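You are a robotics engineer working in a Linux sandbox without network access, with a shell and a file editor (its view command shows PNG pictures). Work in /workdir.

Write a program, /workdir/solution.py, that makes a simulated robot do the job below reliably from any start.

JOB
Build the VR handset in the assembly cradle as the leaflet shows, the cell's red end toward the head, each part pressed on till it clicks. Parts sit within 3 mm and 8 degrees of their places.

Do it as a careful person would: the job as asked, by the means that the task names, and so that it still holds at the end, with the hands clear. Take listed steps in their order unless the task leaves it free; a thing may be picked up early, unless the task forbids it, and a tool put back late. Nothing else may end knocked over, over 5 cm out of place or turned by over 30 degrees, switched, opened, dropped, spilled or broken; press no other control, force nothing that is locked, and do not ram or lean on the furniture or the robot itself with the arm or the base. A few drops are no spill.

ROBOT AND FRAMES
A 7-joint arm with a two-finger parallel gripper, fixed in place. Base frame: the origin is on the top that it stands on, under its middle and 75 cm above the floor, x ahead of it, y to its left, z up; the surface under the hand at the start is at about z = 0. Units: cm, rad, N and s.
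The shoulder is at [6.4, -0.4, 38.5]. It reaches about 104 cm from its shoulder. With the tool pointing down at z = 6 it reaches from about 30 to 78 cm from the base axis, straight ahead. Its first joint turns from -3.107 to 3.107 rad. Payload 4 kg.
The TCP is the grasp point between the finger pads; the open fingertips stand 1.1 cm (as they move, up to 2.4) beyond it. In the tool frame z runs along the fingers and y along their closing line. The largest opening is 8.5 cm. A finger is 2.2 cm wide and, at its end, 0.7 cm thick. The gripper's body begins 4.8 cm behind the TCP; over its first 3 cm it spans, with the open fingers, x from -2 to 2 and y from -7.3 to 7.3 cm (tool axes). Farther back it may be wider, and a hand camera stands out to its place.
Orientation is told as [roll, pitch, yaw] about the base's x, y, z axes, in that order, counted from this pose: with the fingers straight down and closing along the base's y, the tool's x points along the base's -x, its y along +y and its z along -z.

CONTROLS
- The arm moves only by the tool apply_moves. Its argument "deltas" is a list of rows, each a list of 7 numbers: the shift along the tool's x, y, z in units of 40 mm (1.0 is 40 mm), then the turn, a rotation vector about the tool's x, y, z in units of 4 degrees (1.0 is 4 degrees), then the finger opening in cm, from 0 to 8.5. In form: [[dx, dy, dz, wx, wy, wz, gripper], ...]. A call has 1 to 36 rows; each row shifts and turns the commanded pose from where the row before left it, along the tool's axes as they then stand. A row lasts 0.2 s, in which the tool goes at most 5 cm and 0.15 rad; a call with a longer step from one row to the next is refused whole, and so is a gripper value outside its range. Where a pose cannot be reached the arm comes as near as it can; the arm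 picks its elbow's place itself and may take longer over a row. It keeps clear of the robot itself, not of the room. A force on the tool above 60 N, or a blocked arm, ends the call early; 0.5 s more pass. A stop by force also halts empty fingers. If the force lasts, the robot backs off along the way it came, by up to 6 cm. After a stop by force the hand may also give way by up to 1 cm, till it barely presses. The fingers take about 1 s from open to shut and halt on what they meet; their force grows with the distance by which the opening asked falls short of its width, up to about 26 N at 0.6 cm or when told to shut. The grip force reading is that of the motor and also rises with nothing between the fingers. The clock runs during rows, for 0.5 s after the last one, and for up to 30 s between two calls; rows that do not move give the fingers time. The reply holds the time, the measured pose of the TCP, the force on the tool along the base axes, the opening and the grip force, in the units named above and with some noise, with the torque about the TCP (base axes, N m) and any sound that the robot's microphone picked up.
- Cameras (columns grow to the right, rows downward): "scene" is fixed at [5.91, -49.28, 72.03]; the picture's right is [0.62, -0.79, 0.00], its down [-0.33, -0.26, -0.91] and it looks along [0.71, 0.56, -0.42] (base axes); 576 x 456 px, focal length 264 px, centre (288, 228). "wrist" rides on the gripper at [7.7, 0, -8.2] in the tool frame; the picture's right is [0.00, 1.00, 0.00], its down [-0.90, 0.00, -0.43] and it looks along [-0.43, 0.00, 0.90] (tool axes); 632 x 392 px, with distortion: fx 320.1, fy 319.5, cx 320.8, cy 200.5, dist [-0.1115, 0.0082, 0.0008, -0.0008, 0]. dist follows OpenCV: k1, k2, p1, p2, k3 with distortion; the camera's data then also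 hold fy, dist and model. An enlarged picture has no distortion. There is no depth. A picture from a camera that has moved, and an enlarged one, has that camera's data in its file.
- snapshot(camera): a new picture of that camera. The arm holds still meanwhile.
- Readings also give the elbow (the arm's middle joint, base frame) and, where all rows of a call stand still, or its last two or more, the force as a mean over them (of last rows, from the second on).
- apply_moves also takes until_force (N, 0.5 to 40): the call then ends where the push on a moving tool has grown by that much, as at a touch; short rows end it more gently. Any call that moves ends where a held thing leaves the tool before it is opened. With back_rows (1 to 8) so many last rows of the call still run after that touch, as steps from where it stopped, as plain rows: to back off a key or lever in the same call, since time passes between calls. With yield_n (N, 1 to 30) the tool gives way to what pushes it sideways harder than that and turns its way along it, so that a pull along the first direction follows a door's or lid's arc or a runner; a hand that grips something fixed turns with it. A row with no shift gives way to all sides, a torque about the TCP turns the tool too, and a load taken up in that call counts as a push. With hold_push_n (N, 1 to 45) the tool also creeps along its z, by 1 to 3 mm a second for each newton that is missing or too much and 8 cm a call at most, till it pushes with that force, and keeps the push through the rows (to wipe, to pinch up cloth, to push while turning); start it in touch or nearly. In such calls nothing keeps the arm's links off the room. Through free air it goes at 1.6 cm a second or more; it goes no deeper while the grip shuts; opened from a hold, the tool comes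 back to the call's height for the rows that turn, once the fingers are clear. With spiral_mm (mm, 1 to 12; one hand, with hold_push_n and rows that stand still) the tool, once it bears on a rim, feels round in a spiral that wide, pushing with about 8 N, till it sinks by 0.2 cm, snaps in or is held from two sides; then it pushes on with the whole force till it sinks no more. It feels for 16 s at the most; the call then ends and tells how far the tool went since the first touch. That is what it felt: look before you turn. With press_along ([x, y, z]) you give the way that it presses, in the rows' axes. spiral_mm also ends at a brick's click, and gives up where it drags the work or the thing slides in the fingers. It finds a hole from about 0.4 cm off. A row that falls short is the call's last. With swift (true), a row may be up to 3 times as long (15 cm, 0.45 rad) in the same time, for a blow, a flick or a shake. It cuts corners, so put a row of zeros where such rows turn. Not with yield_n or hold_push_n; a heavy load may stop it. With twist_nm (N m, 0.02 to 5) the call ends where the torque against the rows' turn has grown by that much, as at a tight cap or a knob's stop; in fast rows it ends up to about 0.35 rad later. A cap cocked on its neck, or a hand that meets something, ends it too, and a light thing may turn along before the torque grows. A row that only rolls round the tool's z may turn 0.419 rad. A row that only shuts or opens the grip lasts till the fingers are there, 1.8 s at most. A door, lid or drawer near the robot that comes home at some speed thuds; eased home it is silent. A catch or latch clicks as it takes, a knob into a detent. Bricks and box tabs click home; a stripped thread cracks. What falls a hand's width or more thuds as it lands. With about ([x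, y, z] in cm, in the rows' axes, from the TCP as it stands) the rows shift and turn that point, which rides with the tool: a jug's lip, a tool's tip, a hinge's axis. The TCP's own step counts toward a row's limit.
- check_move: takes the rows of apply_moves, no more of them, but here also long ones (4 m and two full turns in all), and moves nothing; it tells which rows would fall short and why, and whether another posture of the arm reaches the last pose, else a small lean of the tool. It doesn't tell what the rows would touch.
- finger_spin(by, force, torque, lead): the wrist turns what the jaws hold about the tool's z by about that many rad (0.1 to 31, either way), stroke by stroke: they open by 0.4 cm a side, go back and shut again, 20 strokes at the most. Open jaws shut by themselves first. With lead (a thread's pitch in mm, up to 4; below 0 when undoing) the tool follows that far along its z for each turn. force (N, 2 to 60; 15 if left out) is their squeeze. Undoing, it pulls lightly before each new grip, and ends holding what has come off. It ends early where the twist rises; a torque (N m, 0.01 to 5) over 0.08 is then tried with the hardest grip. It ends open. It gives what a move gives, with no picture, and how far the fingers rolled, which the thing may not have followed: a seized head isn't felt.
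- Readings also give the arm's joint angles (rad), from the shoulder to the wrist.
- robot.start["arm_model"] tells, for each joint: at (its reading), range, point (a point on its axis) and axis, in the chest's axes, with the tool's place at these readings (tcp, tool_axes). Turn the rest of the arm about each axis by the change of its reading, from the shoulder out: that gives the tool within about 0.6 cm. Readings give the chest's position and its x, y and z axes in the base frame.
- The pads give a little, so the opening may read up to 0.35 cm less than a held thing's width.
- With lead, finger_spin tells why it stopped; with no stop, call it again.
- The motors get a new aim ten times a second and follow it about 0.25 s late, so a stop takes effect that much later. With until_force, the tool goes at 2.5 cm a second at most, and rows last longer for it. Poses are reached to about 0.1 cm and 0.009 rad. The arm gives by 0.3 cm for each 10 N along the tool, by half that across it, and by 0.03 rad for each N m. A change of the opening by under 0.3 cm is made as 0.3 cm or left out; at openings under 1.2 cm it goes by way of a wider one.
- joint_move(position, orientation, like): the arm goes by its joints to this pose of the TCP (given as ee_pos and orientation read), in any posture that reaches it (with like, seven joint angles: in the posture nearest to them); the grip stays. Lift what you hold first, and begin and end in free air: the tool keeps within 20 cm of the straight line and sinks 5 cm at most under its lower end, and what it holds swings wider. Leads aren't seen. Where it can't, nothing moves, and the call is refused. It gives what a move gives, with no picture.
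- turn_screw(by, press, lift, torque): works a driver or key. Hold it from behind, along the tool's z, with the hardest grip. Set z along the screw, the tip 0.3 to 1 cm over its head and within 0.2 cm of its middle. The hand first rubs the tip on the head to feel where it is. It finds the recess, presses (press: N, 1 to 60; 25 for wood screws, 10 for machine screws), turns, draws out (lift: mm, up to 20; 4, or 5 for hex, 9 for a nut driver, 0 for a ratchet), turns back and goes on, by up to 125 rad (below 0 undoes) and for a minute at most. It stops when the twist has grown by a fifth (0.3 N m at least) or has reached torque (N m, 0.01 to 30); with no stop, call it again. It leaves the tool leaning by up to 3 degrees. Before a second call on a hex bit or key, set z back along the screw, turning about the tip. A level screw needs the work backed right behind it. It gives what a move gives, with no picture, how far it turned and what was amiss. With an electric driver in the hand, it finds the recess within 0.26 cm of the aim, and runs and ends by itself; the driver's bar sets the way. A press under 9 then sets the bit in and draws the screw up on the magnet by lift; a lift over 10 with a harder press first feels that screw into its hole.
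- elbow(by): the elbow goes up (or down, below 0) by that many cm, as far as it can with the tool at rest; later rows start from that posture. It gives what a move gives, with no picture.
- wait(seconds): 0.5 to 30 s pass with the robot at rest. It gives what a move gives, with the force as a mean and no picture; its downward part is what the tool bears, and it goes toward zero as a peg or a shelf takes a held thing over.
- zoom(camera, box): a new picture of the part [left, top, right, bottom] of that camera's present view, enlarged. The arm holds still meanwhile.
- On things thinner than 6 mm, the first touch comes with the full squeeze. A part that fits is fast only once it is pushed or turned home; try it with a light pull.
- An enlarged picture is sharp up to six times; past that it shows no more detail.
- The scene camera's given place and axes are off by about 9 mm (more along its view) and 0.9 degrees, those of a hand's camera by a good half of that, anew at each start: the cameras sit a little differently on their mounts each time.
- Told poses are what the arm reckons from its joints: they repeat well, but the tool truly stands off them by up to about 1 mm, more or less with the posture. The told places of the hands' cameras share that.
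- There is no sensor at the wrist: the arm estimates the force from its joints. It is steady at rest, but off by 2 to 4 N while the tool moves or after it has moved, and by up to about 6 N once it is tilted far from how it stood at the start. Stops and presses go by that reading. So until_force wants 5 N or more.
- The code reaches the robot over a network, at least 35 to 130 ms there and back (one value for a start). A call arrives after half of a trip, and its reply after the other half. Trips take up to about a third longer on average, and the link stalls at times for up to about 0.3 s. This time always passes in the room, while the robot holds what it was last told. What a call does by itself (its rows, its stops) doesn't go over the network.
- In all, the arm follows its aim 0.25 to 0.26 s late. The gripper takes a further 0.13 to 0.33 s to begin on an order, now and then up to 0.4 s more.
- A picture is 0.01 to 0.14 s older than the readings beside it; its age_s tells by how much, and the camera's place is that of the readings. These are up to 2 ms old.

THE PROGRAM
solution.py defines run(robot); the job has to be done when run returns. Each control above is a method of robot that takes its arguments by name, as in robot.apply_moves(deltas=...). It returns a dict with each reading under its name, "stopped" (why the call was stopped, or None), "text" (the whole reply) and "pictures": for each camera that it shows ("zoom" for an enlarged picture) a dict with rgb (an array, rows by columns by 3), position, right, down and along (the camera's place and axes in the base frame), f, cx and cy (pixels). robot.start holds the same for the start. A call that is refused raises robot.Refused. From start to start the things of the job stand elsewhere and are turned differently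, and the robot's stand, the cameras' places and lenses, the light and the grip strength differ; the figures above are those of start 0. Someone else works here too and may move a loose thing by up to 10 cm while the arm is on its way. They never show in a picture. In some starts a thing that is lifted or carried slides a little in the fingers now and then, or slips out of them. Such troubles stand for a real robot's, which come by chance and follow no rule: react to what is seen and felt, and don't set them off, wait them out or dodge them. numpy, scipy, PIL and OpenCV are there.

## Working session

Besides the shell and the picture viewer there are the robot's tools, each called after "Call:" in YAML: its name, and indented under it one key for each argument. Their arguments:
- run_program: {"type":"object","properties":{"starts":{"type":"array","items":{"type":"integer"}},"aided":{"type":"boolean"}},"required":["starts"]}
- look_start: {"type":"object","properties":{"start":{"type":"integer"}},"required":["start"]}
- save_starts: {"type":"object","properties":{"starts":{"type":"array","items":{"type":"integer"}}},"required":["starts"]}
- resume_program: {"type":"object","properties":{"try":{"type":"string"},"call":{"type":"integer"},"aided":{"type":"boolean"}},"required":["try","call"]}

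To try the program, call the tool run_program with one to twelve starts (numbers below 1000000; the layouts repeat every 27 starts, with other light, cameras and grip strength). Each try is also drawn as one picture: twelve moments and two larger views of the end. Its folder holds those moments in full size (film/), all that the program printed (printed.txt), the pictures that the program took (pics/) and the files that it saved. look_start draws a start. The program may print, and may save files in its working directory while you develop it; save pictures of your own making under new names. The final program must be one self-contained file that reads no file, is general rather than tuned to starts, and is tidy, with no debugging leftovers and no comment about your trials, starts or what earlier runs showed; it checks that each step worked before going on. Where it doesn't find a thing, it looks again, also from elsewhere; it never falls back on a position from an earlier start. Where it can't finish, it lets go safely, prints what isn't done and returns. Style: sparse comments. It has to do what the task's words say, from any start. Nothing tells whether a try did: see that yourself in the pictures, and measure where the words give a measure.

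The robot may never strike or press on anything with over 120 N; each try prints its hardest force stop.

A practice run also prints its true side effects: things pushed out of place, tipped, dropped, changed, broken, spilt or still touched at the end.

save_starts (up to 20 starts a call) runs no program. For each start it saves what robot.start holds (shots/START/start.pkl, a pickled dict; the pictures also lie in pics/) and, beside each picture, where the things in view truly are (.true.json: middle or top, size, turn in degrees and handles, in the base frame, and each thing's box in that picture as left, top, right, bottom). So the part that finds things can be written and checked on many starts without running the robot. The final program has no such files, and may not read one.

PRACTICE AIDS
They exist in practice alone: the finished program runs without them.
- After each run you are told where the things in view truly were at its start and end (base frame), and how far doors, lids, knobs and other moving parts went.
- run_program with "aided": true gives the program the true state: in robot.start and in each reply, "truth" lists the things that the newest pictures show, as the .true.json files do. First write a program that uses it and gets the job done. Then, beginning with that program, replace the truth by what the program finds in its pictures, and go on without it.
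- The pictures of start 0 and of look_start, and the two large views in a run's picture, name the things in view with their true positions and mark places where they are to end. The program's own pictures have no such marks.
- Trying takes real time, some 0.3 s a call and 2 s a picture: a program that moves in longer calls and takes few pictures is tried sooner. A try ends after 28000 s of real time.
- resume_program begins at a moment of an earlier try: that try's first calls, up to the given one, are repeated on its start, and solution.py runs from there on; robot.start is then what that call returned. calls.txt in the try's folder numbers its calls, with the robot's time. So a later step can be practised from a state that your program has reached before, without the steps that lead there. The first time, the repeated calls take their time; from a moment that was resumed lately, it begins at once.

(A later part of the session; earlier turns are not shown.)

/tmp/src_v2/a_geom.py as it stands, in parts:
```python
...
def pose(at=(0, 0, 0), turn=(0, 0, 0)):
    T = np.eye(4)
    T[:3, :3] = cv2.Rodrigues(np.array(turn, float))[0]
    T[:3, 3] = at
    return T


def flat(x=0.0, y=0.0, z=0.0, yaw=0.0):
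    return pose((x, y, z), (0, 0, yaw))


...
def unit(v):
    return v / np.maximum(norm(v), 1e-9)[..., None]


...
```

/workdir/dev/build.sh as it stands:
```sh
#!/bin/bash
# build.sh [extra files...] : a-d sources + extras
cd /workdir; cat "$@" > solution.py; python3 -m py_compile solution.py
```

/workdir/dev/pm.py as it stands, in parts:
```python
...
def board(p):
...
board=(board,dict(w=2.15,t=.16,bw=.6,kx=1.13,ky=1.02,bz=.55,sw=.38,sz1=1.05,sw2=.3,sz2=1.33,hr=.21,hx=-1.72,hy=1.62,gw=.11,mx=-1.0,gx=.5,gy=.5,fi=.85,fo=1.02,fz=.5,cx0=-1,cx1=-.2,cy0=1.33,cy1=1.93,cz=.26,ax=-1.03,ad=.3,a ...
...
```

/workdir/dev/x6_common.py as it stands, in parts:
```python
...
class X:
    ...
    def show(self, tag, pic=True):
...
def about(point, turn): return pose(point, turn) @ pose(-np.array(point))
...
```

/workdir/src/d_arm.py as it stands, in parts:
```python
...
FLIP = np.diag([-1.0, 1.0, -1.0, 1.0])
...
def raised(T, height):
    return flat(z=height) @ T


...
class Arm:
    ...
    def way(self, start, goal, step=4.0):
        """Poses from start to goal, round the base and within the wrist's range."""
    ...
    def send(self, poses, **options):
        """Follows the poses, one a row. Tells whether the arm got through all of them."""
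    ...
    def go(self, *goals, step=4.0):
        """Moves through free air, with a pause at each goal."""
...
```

Call:
resume_program:
  try: "030_start68"
  call: 47
  aided: true

```text
start 68: the program ran to its end; ended at 161 s after 55 calls; force stops 0; side effects: hc board is still touched; picture: runs/058_start68/film.png
truly, at the start (base frame, cm): lower shell middle [48.9, -46.3, 1.0], turned 155.0 degrees; circuit board middle [18.8, -21.2, 2.1], turned -117.0 degrees; stick module middle [37.1, -20.7, 1.2], turned 135.0 degrees; face plate middle [17.6, -18.2, 0.9], turned -11.0 degrees; battery cell middle [36.0, -12.2, 1.0], turned 158.0 degrees; battery cover middle [57.9, -33.9, 0.8], turned 126.0 degrees; leaflet middle [64.9, -18.0, 14.2], turned -51.0 degrees; parts rest middle [23.3, -7.1, 0.8], turned -45.0 degrees
truly, at the end (base frame, cm): lower shell middle [48.9, -46.3, 1.0], turned 155.0 degrees; circuit board middle [36.1, -31.8, 7.2], turned -89.0 degrees; stick module middle [37.1, -20.7, 1.2], turned 135.0 degrees; square key middle [30.4, -1.9, 1.0], turned -104.0 degrees; face plate middle [34.3, -27.8, 0.9], turned 56.0 degrees; thumb cap middle [32.5, -6.5, 0.8], turned 153.0 degrees; battery cell middle [36.0, -12.2, 1.0], turned 158.0 degrees; battery cover middle [57.9, -33.9, 0.8], turned 126.0 degrees; parts rest middle [23.3, -7.1, 0.8], turned -45.0 degrees; leaflet middle [64.9, -18.0, 14.2], turned -51.0 degrees; blue binder middle [74.2, -48.1, 9.2], turned -45.0 degrees
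start z9.78 F [0.1, 0.6, -0.9] M [0.08, -0.13, -0.01] w 2.68 circ [36.1, -31.8, 7.2] y-89.0 t3 face [33.5, -29.7, 6.0] y16.0 t3
tilt 180 z9.72 F [0.3, 3.5, 1.5] M [0.0, -0.09, -0.05] w 2.68 circ [36.1, -31.5, 7.0] y-89.0 t42 face [33.5, -30.6, 4.6] y10.0 t38
level z9.79 F [0.4, 1.5, -0.8] M [-0.09, -0.19, 0.0] w 2.68 circ [36.1, -31.9, 7.2] y-89.0 t3 face [33.6, -29.6, 6.0] y14.0 t3
tilt 225 z9.50 F [2.1, 2.4, 1.5] M [0.15, 0.31, -0.41] w 2.68 circ [35.8, -31.6, 7.1] y-97.0 t43 face [34.4, -30.4, 3.9] y17.0 t37
level z9.84 F [0.8, 0.2, -1.8] M [0.04, 0.04, -0.01] w 2.68 circ [36.1, -31.8, 7.2] y-88.0 t4 face [33.5, -29.5, 6.0] y11.0 t3
tilt 270 z8.97 F [1.7, 1.6, -0.8] M [0.12, 0.12, -0.19] w 2.68 circ [35.8, -31.8, 7.0] y-90.0 t43 face [34.3, -27.8, 0.9] y56.0 t0
level z9.74 F [0.2, -0.8, -0.5] M [0.2, 0.03, -0.1] w 2.68 circ [36.0, -31.8, 7.1] y-89.0 t3 face [34.3, -27.8, 0.9] y56.0 t0
tilt 315 z8.53 F [0.9, 0.6, -1.7] M [0.12, 0.01, -0.08] w 2.68 circ [35.9, -32.1, 7.1] y-82.0 t41 face [34.3, -27.8, 0.9] y56.0 t0
level z9.80 F [0.2, 0.5, -0.1] M [0.13, 0.09, -0.02] w 2.68 circ [36.2, -31.8, 7.2] y-89.0 t3 face [34.3, -27.8, 0.9] y56.0 t0
tilt 135 z9.60 F [-0.5, 1.8, -0.4] M [-0.25, -0.28, 0.14] w 2.68 circ [36.4, -31.6, 7.0] y-80.0 t40 face [34.3, -27.8, 0.9] y56.0 t0
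level z9.79 F [0.3, 2.0, 0.6] M [-0.05, 0.01, 0.04] w 2.68 circ [36.1, -31.8, 7.2] y-89.0 t4 face [34.3, -27.8, 0.9] y56.0 t0
```

```bash
cd /workdir
cat > dev/x18.py <<'E'
def run(robot):
    x = X(robot); arm = x.arm
    at = (52, -2) if arm.tool[1, 3] > 0 else (36, -33)
    goal = flat(*at, 0, 1.6 if at[1] > -10 else 0.5) @ flat(*-arm.aim[:2, 3]) @ arm.aim
    arm.go(raised(arm.aim, 5), raised(goal, 5)); x.show("start")
    home = arm.aim; board = home @ FLIP @ pose((0.9, 0, -3.23), (-0.16, 0, -3.14))
    for a in (180, 180, 225, 270, 315, 0, 0, 90):
        d = board[:3, :3] @ (math.cos(math.radians(a)), math.sin(math.radians(a)), 0)
        T = about(board[:3, 3], 0.7 * unit(np.cross((0, 0, 1), d))) @ home
        arm.send(arm.way(arm.aim, T))
        arm.send([T @ flat(yaw=s * 0.2) for s in (1, 1, -1, -1) * 16] + [T])
        arm.send(arm.way(arm.aim, home)); x.show(f"level {a}")
E
dev/build.sh src/[a-e]*.py dev/x6_common.py dev/x18.py
```

```text
(no output)
```

Call:
resume_program:
  try: "030_start79"
  call: 52
  aided: true

```text
start 79: the program ran to its end; ended at 286 s after 61 calls; force stops 0; side effects: hc board on the floor; hc face on the floor; picture: runs/059_start79/film.png
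truly, at the start (base frame, cm): lower shell middle [59.9, 26.6, 1.0], turned 104.0 degrees; circuit board middle [34.0, 17.5, 2.1], turned -95.0 degrees; stick module middle [41.8, 22.5, 1.2], turned 97.0 degrees; face plate middle [32.5, 17.1, 0.9], turned 159.0 degrees; thumb cap middle [52.1, 18.2, 0.8], turned -3.0 degrees; battery cell middle [30.0, 4.2, 0.7], turned 112.0 degrees; battery cover middle [47.1, 6.3, 0.8], turned 45.0 degrees
truly, at the end (base frame, cm): lower shell middle [59.9, 26.6, 1.0], turned 104.0 degrees; stick module middle [44.2, 16.6, 1.2], turned 90.0 degrees; square key middle [35.5, 36.4, 1.0], turned 147.0 degrees; face plate middle [84.8, -29.6, -74.1], turned 75.0 degrees; thumb cap middle [52.1, 18.2, 0.8], turned -3.0 degrees; battery cell middle [30.0, 4.2, 0.7], turned 112.0 degrees; battery cover middle [47.1, 6.3, 0.8], turned 45.0 degrees; blue binder middle [81.5, 28.5, 9.2], turned 0.0 degrees; parts rest middle [16.5, 21.5, 0.8], turned 0.0 degrees
start z9.59 F [-0.5, 0.5, -0.2] M [0.0, 0.02, 0.0] w 2.69 circ [50.9, -1.9, 7.1] y-4.0 t4 face [51.3, -3.4, 5.8] y-109.0 t1
level 180 z9.46 F [-1.3, 0.0, -0.4] M [-0.06, -0.38, 0.14] w 0.0 circ [85.6, -29.0, -71.3] y166.0 t88 face [84.8, -29.6, -74.1] y75.0 t0
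level 180 z9.64 F [0.1, 0.6, -0.6] M [-0.15, 0.11, -0.04] w 0.0 circ [85.6, -29.0, -71.3] y166.0 t88 face [84.8, -29.6, -74.1] y75.0 t0
level 225 z9.63 F [-0.5, 1.3, -0.1] M [-0.23, -0.12, 0.1] w 0.0 circ [85.6, -29.0, -71.3] y166.0 t88 face [84.8, -29.6, -74.1] y75.0 t0
level 270 z9.65 F [-0.9, 1.2, -0.7] M [-0.24, 0.0, -0.03] w 0.0 circ [85.6, -29.0, -71.3] y166.0 t88 face [84.8, -29.6, -74.1] y75.0 t0
level 315 z9.66 F [-0.9, 0.4, -0.8] M [-0.09, -0.15, -0.15] w 0.0 circ [85.6, -29.0, -71.3] y166.0 t88 face [84.8, -29.6, -74.1] y75.0 t0
level 0 z9.67 F [-0.4, 0.9, -0.6] M [-0.15, 0.1, -0.16] w 0.0 circ [85.6, -29.0, -71.3] y166.0 t88 face [84.8, -29.6, -74.1] y75.0 t0
level 0 z9.66 F [-0.7, 0.0, 0.0] M [0.15, -0.09, -0.08] w 0.0 circ [85.6, -29.0, -71.3] y166.0 t88 face [84.8, -29.6, -74.1] y75.0 t0
level 90 z9.64 F [0.1, 1.3, -0.6] M [-0.13, 0.11, 0.01] w 0.0 circ [85.6, -29.0, -71.3] y166.0 t88 face [84.8, -29.6, -74.1] y75.0 t0
```

```bash
cd /workdir && ls runs/059_start79/film; sed -n 52,64p runs/059_start79/calls.txt | tr '\n' ';'; cat > dev/x19.py <<'E'
def run(robot):
    x = X(robot); arm = x.arm
    T = arm.aim; x.show("start")
    for k in range(10):
        ok = arm.send([T @ flat(yaw=s * 0.2) for s in (1, 1, -1, -1) * 2] + [T]); x.show(f"{k} {ok}")
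        if not ok:
            for _ in range(3): x.show("after")
            break
E
dev/build.sh src/[a-e]*.py dev/x6_common.py dev/x19.py
```

```text
00_105s.png
01_108s.png
02_125s.png
03_132s.png
04_154s.png
05_165s.png
06_187s.png
07_197s.png
08_221s.png
09_239s.png
10_275s.png
11_286s.png
52 107.4 s apply_moves;53 107.5 s snapshot;54 111.7 s apply_moves;55 112.8 s wait;56 112.9 s zoom;57 113.0 s zoom;58 115.2 s apply_moves;59 124.5 s apply_moves;60 132.1 s apply_moves;61 133.3 s apply_moves;62 134.4 s wait;63 134.5 s zoom;64 134.6 s zoom;
```

Call:
resume_program:
  try: "059_start79"
  call: 58
  aided: true

```text
start 79: the program ran to its end; ended at 142 s after 37 calls; force stops 0; side effects: none; picture: runs/060_start79/film.png
truly, at the start (base frame, cm): lower shell middle [59.9, 26.6, 1.0], turned 104.0 degrees; circuit board middle [34.0, 17.5, 2.1], turned -95.0 degrees; stick module middle [41.8, 22.5, 1.2], turned 97.0 degrees; face plate middle [32.5, 17.1, 0.9], turned 159.0 degrees; thumb cap middle [52.1, 18.2, 0.8], turned -3.0 degrees; battery cell middle [30.0, 4.2, 0.7], turned 112.0 degrees; battery cover middle [47.1, 6.3, 0.8], turned 45.0 degrees
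truly, at the end (base frame, cm): lower shell middle [59.9, 26.6, 1.0], turned 104.0 degrees; circuit board middle [58.3, -9.8, 3.5], turned 27.0 degrees; stick module middle [44.2, 16.6, 1.2], turned 90.0 degrees; face plate middle [58.5, -8.7, 0.9], turned -64.0 degrees; thumb cap middle [52.1, 18.2, 0.8], turned -3.0 degrees; battery cell middle [30.0, 4.2, 0.7], turned 112.0 degrees; battery cover middle [47.1, 6.3, 0.8], turned 45.0 degrees; parts rest middle [16.5, 21.5, 0.8], turned 0.0 degrees; blue binder middle [81.5, 28.5, 9.2], turned 0.0 degrees
start z9.50 F [-1.7, -0.2, -2.3] M [0.19, -0.29, 0.24] w 2.69 circ [50.5, -1.9, 6.9] y-3.0 t41 face [51.6, -3.4, 6.3] y-106.0 t40
0 True z9.54 F [-0.2, 0.2, -0.2] M [0.07, -0.05, 0.26] w 2.69 circ [50.4, -1.9, 6.9] y-3.0 t41 face [51.6, -3.5, 6.3] y-106.0 t39
1 True z9.54 F [-0.6, -0.1, -1.0] M [0.19, -0.13, 0.19] w 2.69 circ [50.4, -1.9, 6.9] y-3.0 t41 face [51.6, -3.5, 6.3] y-106.0 t40
2 True z9.55 F [-0.6, -0.5, 0.0] M [0.17, 0.04, 0.19] w 2.69 circ [50.4, -1.8, 6.9] y-3.0 t41 face [51.6, -3.5, 6.3] y-107.0 t40
3 True z9.54 F [-0.2, -0.6, -1.5] M [0.11, -0.3, 0.27] w 2.69 circ [50.4, -1.9, 6.9] y-3.0 t41 face [51.6, -3.6, 6.3] y-106.0 t39
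4 True z9.55 F [-1.1, -0.1, -0.3] M [0.13, -0.21, 0.44] w 0.0 circ [58.2, -9.9, 3.5] y26.0 t91 face [58.5, -8.7, 0.9] y-64.0 t0
5 False z9.54 F [-0.7, -0.9, -0.9] M [0.27, -0.32, 0.39] w 0.0 circ [58.3, -9.8, 3.5] y27.0 t90 face [58.5, -8.7, 0.9] y-64.0 t0
after z9.53 F [-0.7, -0.9, -0.9] M [0.27, -0.32, 0.4] w 0.0 circ [58.3, -9.8, 3.5] y27.0 t89 face [58.5, -8.7, 0.9] y-64.0 t0
after z9.53 F [-0.7, -0.9, -0.9] M [0.29, -0.31, 0.4] w 0.0 circ [58.3, -9.8, 3.5] y27.0 t89 face [58.5, -8.7, 0.9] y-64.0 t0
after z9.53 F [-0.7, -1.0, -0.9] M [0.3, -0.31, 0.39] w 0.0 circ [58.3, -9.8, 3.5] y27.0 t89 face [58.5, -8.7, 0.9] y-64.0 t0
```

```bash
cd /workdir && ls && wc -l src/*.py && cat dev/build.sh && cat src/a_geom.py src/b_models.py
```

```text
__pycache__
dev
pics
runs
shots
solution.py
src
start0
view
  199 src/a_geom.py
  117 src/b_models.py
  139 src/c_view.py
  225 src/d_arm.py
  177 src/e_search.py
  267 src/f_desk.py
  264 src/g_plan.py
  412 src/h_job.py
 1800 total
#!/bin/bash
# build.sh [extra files...] : a-d sources + extras
cd /workdir; cat "$@" > solution.py; python3 -m py_compile solution.py
"""Builds the VR handset in its cradle, guided by edge models fitted to hand camera pictures."""
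import collections
import contextlib
import functools
import itertools
import math
from dataclasses import dataclass, replace
from math import pi

import cv2
import numpy as np
from scipy import fft
from scipy.spatial import ConvexHull
from scipy.spatial.transform import Rotation


# ---------------------------------------------------------------- poses (4x4, cm)

def pose(at=(0, 0, 0), turn=(0, 0, 0)):
    T = np.eye(4)
    T[:3, :3] = cv2.Rodrigues(np.array(turn, float))[0]
    T[:3, 3] = at
    return T


def flat(x=0.0, y=0.0, z=0.0, yaw=0.0):
    return pose((x, y, z), (0, 0, yaw))


def inv(T):
    out = np.eye(4)
    out[:3, :3] = T[:3, :3].T
    out[:3, 3] = -T[:3, :3].T @ T[:3, 3]
    return out


def apply(T, points):
    return np.asarray(points, float) @ T[:3, :3].T + T[:3, 3]


def rotvec(T):
    return Rotation.from_matrix(T[:3, :3]).as_rotvec()


def twist(T):
    return np.r_[T[:3, 3], rotvec(T)]


def heading(T):
    return math.atan2(T[1, 0], T[0, 0])


def tilt(T):
    return math.acos(np.clip(T[2, 2], -1, 1))


def wrap(angle):
    return (angle + pi) % (2 * pi) - pi


def norm(v):
    return np.linalg.norm(v, axis=-1)


def unit(v):
    return v / np.maximum(norm(v), 1e-9)[..., None]


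# ---------------------------------------------------------------- shapes

def rect(x0, x1, y0, y1, z, radii=0.0):
    points = []
    corners = [(x1, y1, -1, -1), (x0, y1, 1, -1), (x0, y0, 1, 1), (x1, y0, -1, 1)]
    for k, ((x, y, sx, sy), r) in enumerate(zip(corners, np.broadcast_to(radii, 4))):
        for a in (k + np.linspace(0, 1, 4 if r else 1)) * pi / 2:
            points.append((x + r * (sx + math.cos(a)), y + r * (sy + math.sin(a)), z))
    return np.array(points)


def square(half, z, x=0.0, y=0.0, radius=0.0):
    return rect(x - half, x + half, y - half, y + half, z, radius)


def circle(r, z, x=0.0, y=0.0, n=24):
    a = np.arange(n) * 2 * pi / n
    return np.c_[x + r * np.cos(a), y + r * np.sin(a), np.full(n, float(z))]


def prism(ring, z):
    return np.vstack([ring, np.c_[ring[:, :2], np.full(len(ring), z)]])


def box(x0, x1, y0, y1, z0, z1):
    return prism(rect(x0, x1, y0, y1, z0), z1)


class Solid:
    """A convex piece of a thing. With edges=False it only hides and obstructs."""

    def __init__(self, colour, *rings, edges=True):
        self.colour = colour
        self.points = np.vstack(rings)
        self.hull = ConvexHull(self.points)
        self.planes = np.unique(self.hull.equations.round(5), axis=0)
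        self.edges = edges

    def creases(self):
        normals = self.hull.equations[:, :3]
        for f, (corners, others) in enumerate(zip(self.hull.simplices, self.hull.neighbors)):
            for k, g in enumerate(others):
                if f < g and normals[f] @ normals[g] < 0.9999:
                    a, b = self.points[np.delete(corners, k)]
                    yield a, b, normals[f], normals[g]


class Model:
    """Convex pieces and drawn loops, sampled into edge points, coloured skin points and a wire frame."""

    def __init__(self, solids, loops=(), step=0.2):
        self.solids = solids
        self.planes = np.vstack([s.planes for s in solids]).astype(np.float32)
        self.firsts = np.cumsum([0] + [len(s.planes) for s in solids[:-1]])
        corners = np.vstack([s.points for s in solids])
        self.corners = corners[ConvexHull(corners).vertices]
        self.centre, self.half = (corners.min(0) + corners.max(0)) / 2, np.ptp(corners, axis=0) / 2
        self.radius = norm(corners - self.centre).max()
        self._sample_edges(loops, step)
        self._sample_skin(step)
        self.plain = set(self.skin) == {"black"}
        wires = [np.linspace(a, b, int(norm(b - a) / step / 2) + 2) for s in solids for a, b, _, _ in s.creases()]
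        self.wires = np.unique(np.vstack(wires).round(3), axis=0)

    def _sample_edges(self, loops, step):
        up = np.array([0.0, 0.0, 1.0])
        segments = [c for s in self.solids if s.edges for c in s.creases()]
        segments += [(a, b, up, -up) for loop in loops for a, b in zip(loop, np.roll(loop, -1, 0))]
        rows = []
        for a, b, left, right in segments:
            n = int(norm(b - a) / step + 0.7)
            rows += [np.r_[a + (b - a) * (k + 0.5) / n, unit(b - a), left, right] for k in range(n)]
        self.points, self.tangents, self.left, self.right = np.split(np.reshape(rows, (-1, 12)), 4, axis=1)
        self.sharp = (self.left * self.right).sum(1) < 0.84

    def _sample_skin(self, step):
        rng = np.random.default_rng(0)
        by_colour = {}
        for s in self.solids:
            tri = s.points[s.hull.simplices]
            area = norm(np.cross(tri[:, 1] - tri[:, 0], tri[:, 2] - tri[:, 0])) / 2
            n = min(int(area.sum() / (1.6 * step) ** 2) + 1, 1500)
            faces = np.searchsorted(np.cumsum(area), (np.arange(n) + 0.5) / n * area.sum())
            points = (tri[faces] * rng.dirichlet([1, 1, 1], n)[:, :, None]).sum(1)
            by_colour.setdefault(s.colour, []).append(points[self.distance(points) > -0.003])
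        self.skin = {colour: rng.permutation(np.vstack(points))[:150] for colour, points in by_colour.items() if colour}

    def distance(self, points):
        """A lower bound of each point's distance from the model; negative inside."""
        d = np.float32(points) @ self.planes[:, :3].T + self.planes[:, 3]
        return np.maximum.reduceat(d, self.firsts, axis=1).min(1)

    def nearest(self, points):
        """The distance to the nearest of the points, as far as it is under 3 cm."""
        close = points[(abs(points - self.centre) - self.half).max(1) < 3]
        return min(float(self.distance(close).min()), 3.0) if len(close) else 3.0

    def hides(self, eye, points, grow=-0.004):
        """Which of the points lie behind the model as seen from the eye (model frame)."""
        start = self.planes[:, :3] @ np.float32(eye) + self.planes[:, 3] - np.float32(grow)
        rate = np.float32(points - eye) @ self.planes[:, :3].T
        rate[rate == 0] = 1e-9
        t = -start / rate
        enter = np.maximum.reduceat(np.where(rate < 0, t, 0), self.firsts, axis=1)
        leave = np.minimum.reduceat(np.where(rate > 0, t, 1), self.firsts, axis=1)
        return (np.maximum(enter, 0) < np.minimum(leave, 1)).any(1)

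    def outline(self, eye):
        """Indices of the edge points that show from the eye; of an all black thing, only its silhouette."""
        sight = self.points - eye
        rim = (self.left * sight).sum(1) * (self.right * sight).sum(1) < 0
        ids = np.flatnonzero(self.sharp | rim)
        return ids[~self.hides(eye, self.points[ids] + sight[ids] * self.plain)]


def gap(a, A, b, B):
    """The room between model a at pose A and model b at pose B, up to 3 cm."""
    between = inv(A) @ B
    if a.distance(apply(between, [b.centre]))[0] > b.radius + 3:
        return 3.0
    if b.distance(apply(inv(between), [a.centre]))[0] > a.radius + 3:
        return 3.0
    return min(a.nearest(apply(between, b.wires)), b.nearest(apply(inv(between), a.wires)))


def lowest(model, T):
    return apply(T, model.corners)[:, 2].min()


def grounded(model, T):
    return flat(z=-lowest(model, T)) @ T


# ---------------------------------------------------------------- the things of the job
# A part's origin is under its middle; once fitted, its x points from the head to the handle's end.

def cradle_shape():
    plate = [rect(-9.15 + d, 9.15 - d, -4.5 + d, 4.5 - d, z, 0.2)
             for d, z in ((0, 0.15), (0, 0.41), (0.03, 0.51), (0.1, 0.575), (0.2, 0.6))]
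    solids = [Solid(None, *plate), Solid(None, box(-11.33, 11.33, -1.2, 1.2, 0, 0.28))]
    stop = np.vstack([box(0, 0.74, -0.7, 0.7, 0.6, 1.19), rect(0.3, 0.74, -0.7, 0.7, 1.61)])
    for s in (1, -1):
        solids.append(Solid(None, prism(circle(0.45, 0.28, 10.35 * s, 0, 8), 0.6), edges=False))
        for x, y, yaw in ((7.61 * s, 0, (1 - s) * pi / 2), (-4.65, 2.96 * s, s * pi / 2), (6.34, 1.86 * s, s * pi / 2)):
            solids.append(Solid("orange", apply(flat(x, y, 0, yaw), stop)))
    return solids, []


def shell_shape():
    head, handle = rect(-7.55, -1.75, -2.9, 2.9, 0, 0.58), rect(-1.75, 7.55, -1.8, 1.8, 0, (0.62, 0, 0, 0.62))
    solids = [Solid("shade", prism(ring, 0.35), edges=False) for ring in (head, handle)]
    walls = [(-7.54, -7.2, -2.5, 2.5), (-2.1, -1.76, -2.5, 2.5), (-2, -1.35, -1.7, 1.7), (7.15, 7.54, -1.4, 1.4)]
    foot = np.vstack([head, handle[5:], handle[:5]])
    plus = [apply(flat(-0.7, 0, 0.38, k * pi / 2), [(0.07, -0.07, 0), (0.4, -0.07, 0), (0.4, 0.07, 0)]) for k in range(4)]
    loops = [foot, foot + (0, 0, 1.7), square(2.54, 1.7, -4.65, 0, 0.2), rect(-1.34, 7.135, -1.44, 1.44, 1.7, 0.2),
             np.vstack(plus), rect(5.9, 6.7, -0.07, 0.07, 0.38)]
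    for s in (1, -1):
        walls += [(-7.15, -2.15, 2.55 * s, 2.89 * s), (-2, 7.15, 1.45 * s, 1.79 * s)]
        solids += [Solid("shade", prism(circle(0.355, 0.3, x, 1.6 * s, 12), 1.2)) for x in (-6.36, -2.95)]
        solids.append(Solid("shade", box(2.75 + 2.57 * s, 2.75 + 2.82 * s, -0.4, 0.4, 0.3, 1.9), edges=False))
        loops += [rect(x - 0.305, x + 0.305, 0.87 * s, 1.045 * s, 1.68) for x in (1.15, 4.35)]
    return solids + [Solid("pale", box(*wall, 0, 1.69), edges=False) for wall in walls], loops


def board_shape():
    solids = [Solid("green", prism(square(2.14, 0), 0.16)), Solid("black", box(-1, -0.2, 1.3, 1.9, 0.16, 0.26))]
    solids += [Solid("black", apply(flat(-1, 0, 0, k * pi / 2), box(0.85, 1, -1, 1, 0.16, 0.46)), edges=False)
               for k in range(4)]
    loops = [square(half, z, -1) for half in (0.845, 1.0) for z in (0.16, 0.46)]
    loops += [rect(x - 0.08, x + 0.08, -1.81, -1.47, 0.26) for x in (-1.02, -0.72, -0.42, -0.12)]
    for s in (1, -1):
        solids.append(Solid("black", prism(square(0.59, 0.16, 1.1, s), 0.565)))
        solids.append(Solid("shade", prism(square(0.353, 0.565, 1.1, s), 1.13), square(0.2, 1.32, 1.1, s)))
        loops += [circle(0.217, 0.16, -1.72, 1.61 * s, 10)] + [square(0.11, 0.165, x, s / 2) for x in (-1.5, -1, -0.5)]
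    return solids, loops


def module_shape():
    solids = [Solid("metal", prism(square(0.8, 0), 1.12)),
              Solid("black", prism(square(0.63, 1.1), 1.13), edges=False),
              Solid("black", prism(circle(0.366, 1.12, n=12), 1.75)),
              Solid("black", prism(circle(0.205, 1.75, n=12), 2.21), circle(0.1, 2.39, n=12))]
    panel = [(0.81, y, z) for y, z in ((-0.505, 0.21), (0.505, 0.21), (0.505, 0.98), (-0.505, 0.98))]
    return solids, [square(0.63, 1.13)] + [apply(flat(yaw=k * pi / 2), panel) for k in range(4)]


def key_shape():
    socket = square(0.39, -0.005)
    body = Solid("teal", square(0.635, 0), square(0.651, 1.78), square(0.53, 1.9))
    return [body, Solid("hole", prism(socket, 0.1), edges=False)], [socket]


def plate_shape():
    solids = [Solid("pale", prism(square(2.9, 0.4, radius=0.52), 1.8)),
              Solid("shade", prism(square(2.45, 0), 0.4), edges=False)]
    holes = [circle(0.612, 1.805, -1, 0, 12)] + [square(0.736, 1.805, 1.1, s, 0.08) for s in (1, -1)]
    return solids + [Solid("hole", prism(hole, 1.7), edges=False) for hole in holes], holes


def cap_shape():
    rings = [circle(r, z) for r, z in ((0.77, 0.69), (0.86, 0.73), (0.905, 0.82), (0.905, 1.36), (0.85, 1.49),
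                                       (0.7, 1.56))]
    return [Solid("black", prism(circle(0.55, 0), 0.75)), Solid("black", *rings)], []


def cell_shape():
    lying = pose((0, 0, 0.7), (0, pi / 2, 0))
    pieces = ((None, 0.25, -2.5, -2.325), ("red", 0.68, -2.325, -1.085), ("black", 0.68, -1.085, 2.5))
    return [Solid(colour, apply(lying, prism(circle(r, a), b))) for colour, r, a, b in pieces], []


def cover_shape():
    solids = [Solid("pale", prism(rect(-4.6, 4.6, -1.79, 1.79, 0.4, (0.6, 0, 0, 0.6)), 1.47)),
              Solid("shade", box(-4.15, 4.15, -1.35, 1.35, 0, 0.4), edges=False)]
    stripes = [rect(x - 0.094, x + 0.094, -1.695, 1.695, 1.53) for x in (2.215, 2.715, 3.215)]
    return solids + [Solid("stripe", prism(stripe, 1.45), edges=False) for stripe in stripes], stripes


def rest_shape():
    pieces = [(-6.5, 6.5, -3, 3, 0, 0.3), (-5.1, -2.3, -1.4, 1.4, 0.3, 1.5), (2.2, 5, 0.7, 1, 0.3, 1),
              (2.2, 5, -1, -0.7, 0.3, 1)]
    return [Solid("wood", box(*piece)) for piece in pieces], []


def leaflet_shape():
    sheet = Solid("paper", rect(-21, 21, -5.95, -5.65, 0.05), rect(-21, 21, 1.8, 2.1, 28.45))
    return [sheet, Solid(None, rect(-21, 21, -5.6, 5.9, 0), rect(-20, 20, 1, 1.1, 24), edges=False)], []


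def binders_shape():
    return [Solid("blue", box(-1.1, 1.1, -11.1, 11.1, 0.8, 17.6)),
            Solid(None, box(1.2, 26, -11, 11, 0.8, 17.5), edges=False),
            Solid("wood", box(-3.2, 25.2, -9, 9, 0, 0.8)),
            Solid("wood", box(-3, -1.3, 5.6, 7.6, 0.8, 5)), Solid("wood", box(-3, -1.3, -7.6, -5.6, 0.8, 5))], []


def stand_shape():
    return [Solid("grey", prism(circle(12.5, 11, n=48), 12)), Solid(None, prism(circle(4, 0), 11), edges=False)], []


def pedestal_shape():
    pieces = [box(-12, 12.2, -13, 21.6, 6.4, 10.6), prism(circle(11, 0), 6.4), prism(circle(3.2, 10, -5.8, 16.8, 8), 90)]
    return [Solid(None, piece, edges=False) for piece in pieces], []


def backdrop_shape():
    """The space behind the leaflet, where the desk's divider stands."""
    return [Solid(None, box(-9, 70, 23.5, 40, 0, 39), edges=False)], []
```

```bash
cd /workdir && cat src/c_view.py src/d_arm.py
```

```text
# ---------------------------------------------------------------- pictures

def sample(image, uv):
    uv = np.float32(uv)
    return cv2.remap(image, uv[..., 0], uv[..., 1], cv2.INTER_LINEAR, borderMode=cv2.BORDER_REPLICATE)


class View:
    """An undistorted picture of the hand camera, with the tool's pose when it was taken."""

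    def __init__(self, picture, tool, optics):
        self.rgb = np.float32(picture["rgb"])
        self.size = np.array(self.rgb.shape[1::-1])
        self.told_f = picture["f"]
        self.middle = np.array([picture["cx"], picture["cy"]]) - 0.5
        self.tool, self.optics = tool, optics
        self.smooth = cv2.GaussianBlur(self.rgb, (0, 0), 0.8)
        self.blockers = []

    @property
    def camera(self):
        return self.tool @ self.optics.mount

    @property
    def eye(self):
        return self.camera[:3, 3]

    @property
    def f(self):
        return self.told_f * self.optics.zoom

    def pixels(self, in_camera):
        return in_camera[..., :2] / np.maximum(in_camera[..., 2:], 0.1) * self.f + self.middle

    def project(self, points):
        return self.pixels(apply(inv(self.camera), points))

    def onto(self, uv, z):
        """Where the sight lines through these pixels meet the height z."""
        xy = (np.asarray(uv, float) - self.middle) / self.f
        rays = xy @ self.camera[:3, :2].T + self.camera[:3, 2]
        return self.eye + rays * ((z - self.eye[2]) / np.minimum(rays[..., 2:], -1e-3))

    def inside(self, uv, margin=2):
        return ((uv > margin) & (uv < self.size - 1 - margin)).all(-1)

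    def blocked(self, points, others=()):
        hidden = np.zeros(len(points), bool)
        for model, T, grow in [*self.blockers, *others]:
            eye, ends = apply(inv(T), self.eye), apply(inv(T), points)
            near = norm(np.cross(unit(ends - eye), model.centre - eye)) < model.radius + 1
            hidden[near] |= model.hides(eye, ends[near], grow)
        return hidden

    def expected(self, model, T, others=(), most=700):
        """The visible edge points of a model: in its own frame, in pixels, and their normals."""
        to_camera = inv(self.camera) @ T
        ids = model.outline(inv(to_camera)[:3, 3])
        ids = ids[self.inside(self.pixels(apply(to_camera, model.points[ids])))]
        ids = ids[~self.blocked(apply(T, model.points[ids]), others)]
        if len(ids) > most:
            ids = ids[np.linspace(0, len(ids) - 1, most).astype(int)]
        points = model.points[ids]
        placed = apply(to_camera, points)
        uv = self.pixels(placed)
        along = self.pixels(apply(to_camera, points + 0.01 * model.tangents[ids])) - uv
        keep = norm(along) * placed[:, 2] / self.f > 0.0025
        return points[keep], uv[keep], unit(along[keep])[:, ::-1] * (1, -1)

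    def edges_near(self, uv, normals, reach):
        """For each point, the offset along its normal to the likeliest edge, and that edge's strength."""
        half = int(reach) + 3
        offsets = np.arange(-half, half + 1.0)
        line = uv[:, None] + offsets[:, None] * normals[:, None]
        side = (normals[:, ::-1] * (1, -1))[:, None]
        profile = sum(sample(self.smooth, line + k * side) for k in (-2, 0, 2)) / 3
        slope = norm(profile[:, 2:] - profile[:, :-2])
        before, here, after = slope[:, :-2], slope[:, 1:-1], slope[:, 2:]
        ratio = here / (4 + 0.06 * profile[:, 2:-2].mean(2))
        strength = ratio ** 2 / (1 + ratio ** 2) * ((here >= before) & (here > after))
        best = (strength * ratio ** 0.25 * np.exp(-(offsets[2:-2] / reach) ** 2)).argmax(1)
        at = np.arange(len(uv)), best
        bend = np.maximum(2 * here[at] - before[at] - after[at], 1e-6)
        return offsets[2:-2][best] + np.clip((after[at] - before[at]) / (2 * bend), -0.5, 0.5), strength[at]

    def match(self, model, T, reach, others=()):
        """Pairs the model's visible edge points with picture edges at most `reach` cm away."""
        points, uv, normals = self.expected(model, T, others)
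        if len(points) < 8:
            return None
        pixels = max(1.5, reach * self.f / norm(T[:3, 3] - self.eye))
        offsets, strength = self.edges_near(uv, normals, pixels)
        return Match(self, points, uv + offsets[:, None] * normals, normals, strength, pixels)


class Match:
    def __init__(self, view, points, found, normals, strength, reach):
        self.view, self.points, self.found, self.normals, self.strength = view, points, found, normals, strength
        self.scale = max(0.7, reach / 2.5)

    def misses(self, to_camera, zoom=1.0):
        uv = self.view.pixels(apply(to_camera, self.points) * (zoom, zoom, 1))
        return ((uv - self.found) * self.normals).sum(1) / self.scale


def robust_fit(misses, strength, x, spread):
    """Gauss-Newton steps on edge misses, with x drawn toward zero as its spread says."""
    for _ in range(3):
        r = misses(x)
        J = np.array([(misses(x + 1e-5 * e) - r) / 1e-5 for e in np.eye(len(x))]).T
        w = 0.4 * (strength / (1 + r * r)) ** 2
        prior = 1 / np.square(spread)
        x = x - np.linalg.solve(J.T @ (J * w[:, None]) + np.diag(prior), J.T @ (w * r) + prior * x)
    return x


def refine(views, model, start, spread, reaches=(0.3, 0.2, 0.12, 0.08, 0.06), others=(), axes=np.eye(4)):
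    """Fits a model's pose to the pictures. Returns it with the share of its edges that were found."""
    pivot = axes.copy()
    pivot[:3, 3] = apply(start, model.centre)
    rest = inv(pivot) @ start

    def moved(x):
        return pivot @ pose(x[:3], x[3:]) @ rest

    def misses(x):
        T = moved(x)
        return np.concatenate([m.misses(inv(m.view.camera) @ T) for m in matches])

    x = np.zeros(6)
    for reach in reaches:
        matches = [m for m in (view.match(model, moved(x), reach, others) for view in views) if m]
        if not matches:
            return start, 0.0
        strength = np.concatenate([m.strength for m in matches])
        x = robust_fit(misses, strength, x, spread)
    return moved(x), float(np.mean(np.minimum(1.5 * strength, 1) / (1 + misses(x) ** 4)))


# ---------------------------------------------------------------- the robot

FLIP = np.diag([-1.0, 1.0, -1.0, 1.0])
OPEN = 8.5
HAND_LENGTH = 30.95
STIFFNESS = 22


class Setback(Exception):
    """A step went wrong in a way that a new look and another try may mend."""


def down(x=0.0, y=0.0, z=0.0, yaw=0.0):
    return flat(x, y, z, yaw) @ FLIP


def raised(T, height):
    return flat(z=height) @ T


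def backed(tool):
    """The pose from which the hand comes in along its fingers."""
    return tool @ flat(z=3.6 / min(tool[2, 2], -0.6))


def fingertip(width):
    """How far the fingertips stand beyond the TCP at this opening."""
    return math.sqrt(5.71 ** 2 - (width / 2 - 0.58) ** 2) - 3.284


def finger_solids(width):
    y, z = width / 2, fingertip(width)
    outlines = [(1.1, [(y, z), (y + 0.72, z), (y + 0.72, z - 3.75), (y, z - 3.75)]),
                (0.75, [(y + 0.7, z - 0.55), (y + 1.35, z - 0.55), (y + 2.2, z - 4), (y + 0.7, z - 4)]),
                (1.4, [(y + 0.2, z - 3.7), (y + 1.6, z - 3.4), (y + 3.1, z - 4.4), (6.5 + width / 20, -6.3 - width / 5),
                       (6.3, -7.6 - width / 4.5), (3, -9.3), (y + 0.2, z - 5)]),
                (2.0, [(y + 0.1, z - 4.1), (y + 1.3, z - 4.1), (2, -8.7), (0.7, -8.7)])]
    return [Solid(None, [(x, side * a, b) for a, b in outline for x in (-half, half)], edges=False)
            for half, outline in outlines for side in (1, -1)]


@functools.cache
def finger_model(width):
    return Model(finger_solids(width), step=0.8)


@functools.cache
def hand_model(width):
    camera = [(x, y, z) for x, z in ((3.7, -12.9), (3.7, -11.6), (6.3, -9), (8.8, -7.9), (9.9, -10.3), (7.5, -11.6))
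              for y in (-1.35, 1.35)]
    body = [prism(circle(3.85, -10.1, n=16), -24), prism(circle(4.8, -24, n=12), -35), box(-2, 2, -4.1, 4.1, -10.1, -4.8),
            box(0, 7.9, -4.6, 4.6, -16.9, -14), box(-5.5, -3, -1.65, 1.65, -12.1, -8.2), camera]
    return Model(finger_solids(width) + [Solid(None, piece, edges=False) for piece in body], step=0.8)


class Arm:
    """Sends rows, and keeps count of the commanded pose from which they start."""

    def __init__(self, robot):
        self.robot = robot
        joints = np.array(robot.start["arm_model"]["point"]) + robot.start["chest position"]
        self.axis = joints[0, :2]
        self.shoulder = np.r_[self.axis, joints[1, 2]]
        self.grip = OPEN
        self.clicked = False
        self.read(robot.start)
        self.aim = self.tool

    def read(self, reply):
        self.tool = pose(reply["ee_pos"], Rotation.from_euler("xyz", reply["orientation"]).as_rotvec()) @ FLIP
        self.joints = np.array(reply["joint angles"])
        self.width = reply["gripper_width"]
        self.stopped = reply["stopped"]
        self.listen(reply)

    def listen(self, reply):
        self.clicked |= "snap" in (reply.get("heard") or "")

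    def polar(self, T):
        """Reach, bearing, height, the hand's spin against the bearing, and its lean."""
        x, y = T[:2, 3] - self.axis
        bearing = math.atan2(y, x)
        upright = T @ FLIP
        lean = unit(np.cross((0, 0, 1), upright[:3, 2])) * tilt(upright)
        spin = wrap(heading(pose(turn=-lean) @ upright) - bearing - pi)
        return np.r_[math.hypot(x, y), bearing, T[2, 3], spin, apply(flat(yaw=-bearing), lean)[:2]]

    def cartesian(self, polar):
        reach, bearing, z, spin, *lean = polar
        return flat(*self.axis, z, bearing) @ pose((reach, 0, 0), (*lean, 0)) @ down(yaw=spin + pi)

    def strain(self, T):
        """How awkward a pose is for the arm: 0 at ease, infinite where it can't be reached."""
        reach, bearing, _, spin, *_ = self.polar(T)
        wrist = apply(T, (0, 0, -HAND_LENGTH)) - self.shoulder
        stretch = norm(wrist)
        if not (24.5 < stretch < 72.3 and abs(spin) < 2.9 and abs(bearing) < 2.1 and norm(wrist[:2]) > 18):
            return math.inf
        return (max(abs(spin) - 1.7, 0) ** 2 + max(stretch - 69, 27 - stretch, 0) ** 2 / 5
                + 0.05 * abs(spin) + 20 * max(abs(bearing) - 1.6, 0) ** 2)

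    def way(self, start, goal, step=4.0):
        """Poses from start to goal, round the base and within the wrist's range."""
        a, b = self.polar(start), self.polar(goal)
        if abs(a[3] - self.polar(self.aim)[3]) < 0.5 and a[3] * self.joints[6] < -4:
            a[3] += math.copysign(2 * pi, self.joints[6])
        d = b - a
        length = norm((d[0], d[1] * max(a[0], b[0]), d[2]))
        turn = abs(d[1] + d[3]) + norm(d[4:]) + abs(d[1]) * max(norm(a[4:]), norm(b[4:]))
        n = math.ceil(max(length / step, turn / 0.135, 0.5))
        return [self.cartesian(a + d * k / n) for k in range(1, n + 1)]

    def send(self, poses, **options):
        """Follows the poses, one a row. Tells whether the arm got through all of them."""
        for first in range(0, len(poses), 36):
            chunk = poses[first:first + 36]
            steps = [twist(inv(a) @ b) for a, b in zip([self.aim] + chunk, chunk)]
            rows = [[*(s[:3] / 4).tolist(), *(np.degrees(s[3:]) / 4).tolist(), float(self.grip)] for s in steps]
            self.read(self.robot.apply_moves(deltas=rows, **options))
            if self.stopped:
                self.aim = self.tool
                return False
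            self.aim = chunk[-1]
        return True

    def go(self, *goals, step=4.0):
        """Moves through free air, with a pause at each goal."""
        legs = [self.way(a, b, step) for a, b in zip((self.aim, *goals), goals)]
        if not self.send([T for leg in legs for T in leg + leg[-1:]]):
            raise Setback(self.stopped)
        error = twist(inv(self.aim) @ self.tool)
        if norm(error[:3]) > 0.8 or norm(error[3:]) > 0.06:
            self.aim = self.tool
            raise Setback("the arm fell short of a pose")
        slack = np.repeat((0.06, 0.006), 3)
        error -= 0.8 * np.clip(error, -slack, slack)
        self.aim = self.aim @ pose(error[:3], error[3:])

    def feel(self, goal, force=6, step=0.2):
        """Creeps straight toward the goal until something is touched. Returns the way that was left."""
        left = goal[:3, 3] - self.aim[:3, 3]
        slow = pose(-unit(left) * min(norm(left), 1.2)) @ goal
        self.send(self.way(self.aim, slow, 0.5) + self.way(slow, goal, step), until_force=force)
        return norm(goal[:3, 3] - self.tool[:3, 3])

    def withdraw(self):
        self.send(self.way(self.aim, backed(self.aim), 1.2))

    def spiral(self, force):
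        """Feels round for the hole under what is held, and pushes it in."""
        rows, downward = [[0.0] * 6 + [self.grip]] * 2, (-self.aim[2, :3]).tolist()
        self.read(self.robot.apply_moves(deltas=rows, hold_push_n=force, spiral_mm=4, press_along=downward))
        self.take_posture(self.joints)

        self.grip = min(opening, OPEN)
        self.send([self.aim])

    def raise_elbow(self):
        if abs(self.joints[2]) > 0.6:
            self.read(self.robot.elbow(by=25))

    def take_posture(self, joints):
        """Comes as near to these joint angles as may be, with the tool where it is and no longer pushing."""
        orientation = Rotation.from_matrix((self.tool @ FLIP)[:3, :3]).as_euler("xyz")
        with contextlib.suppress(self.robot.Refused):
            self.read(self.robot.joint_move(position=self.tool[:3, 3].tolist(), orientation=orientation.tolist(),
                                            like=[float(angle) for angle in joints]))
        self.aim = self.tool


class Camera:
    """The hand camera, whose true place on its mount is worked out from pictures of the cradle."""

    def __init__(self, arm):
        self.arm = arm
        self.lens = arm.robot.snapshot(camera="wrist")["pictures"]["wrist"]
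        self.size = np.array(self.lens["rgb"].shape[1::-1])
        axes = np.column_stack([self.lens[axis] for axis in ("right", "down", "along")])
        self.told = inv(arm.tool) @ pose(self.lens["position"], Rotation.from_matrix(axes).as_rotvec())
        self.mount, self.zoom = self.told, 1.0
        self.desk = np.median(self.lens["rgb"], axis=(0, 1))

    def pixels(self, tool, points):
        seen = apply(inv(tool @ self.mount), points)
        xy = np.clip(seen[:, :2] / np.maximum(seen[:, 2:], 1), -1.3, 1.3)
        r2 = (xy ** 2).sum(1, keepdims=True)
        k1, k2 = self.lens["dist"][:2]
        return xy * (1 + k1 * r2 + k2 * r2 * r2) * self.lens["f"] + (self.lens["cx"], self.lens["cy"])

    def shoot(self, points=None):
        """A picture enlarged to these points, or of the whole view."""
        low, high = np.zeros(2), self.size
        if points is not None:
            uv = np.clip(self.pixels(self.arm.tool, points), 0, self.size)
            span = self.size * np.clip(((np.ptp(uv, axis=0) + 12) / self.size).max(), 1 / 6, 1)
            low = np.clip((uv.min(0) + uv.max(0) - span) / 2, 0, self.size - span)
            high = low + span
        reply = self.arm.robot.zoom(camera="wrist", box=[int(v) for v in (*low, *high)])
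        self.arm.listen(reply)
        view = View(reply["pictures"]["zoom"], self.arm.tool, self)
        view.blockers.append((finger_model(round(self.arm.width, 1)), self.arm.tool, 0.08))
        return view

    def calibrate(self, views, model, start):
        """Fits the mount and the lens together with the pose of a thing seen from several sides."""
        def unpack(x):
            return self.told @ pose(x[:3], x[3:6]), 1 + x[6], start @ flat(*x[7:])

        def misses(x):
            mount, zoom, T = unpack(x)
            return np.concatenate([m.misses(inv(m.view.tool @ mount) @ T, zoom / self.zoom) for m in matches])

        x = np.zeros(11)
        spread = [0.5] * 3 + [0.01] * 3 + [0.005, 2, 2, 0.01, 0.1]
        loose = [settle(view, model, start)[1] for view in views]
        for reach in (0.1, 0.1, 0.06, 0.04, 0.03):
            matches = [m for m in (view.match(model, T, reach) for view, T in zip(views, loose)) if m]
            for softness in (100, 10, 3, 1) if not x.any() else (1,):
                x = robust_fit(lambda y: misses(y) / softness, np.concatenate([m.strength for m in matches]), x, spread)
            self.mount, self.zoom, T = unpack(x)
            loose = [T] * len(views)
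        return T
```

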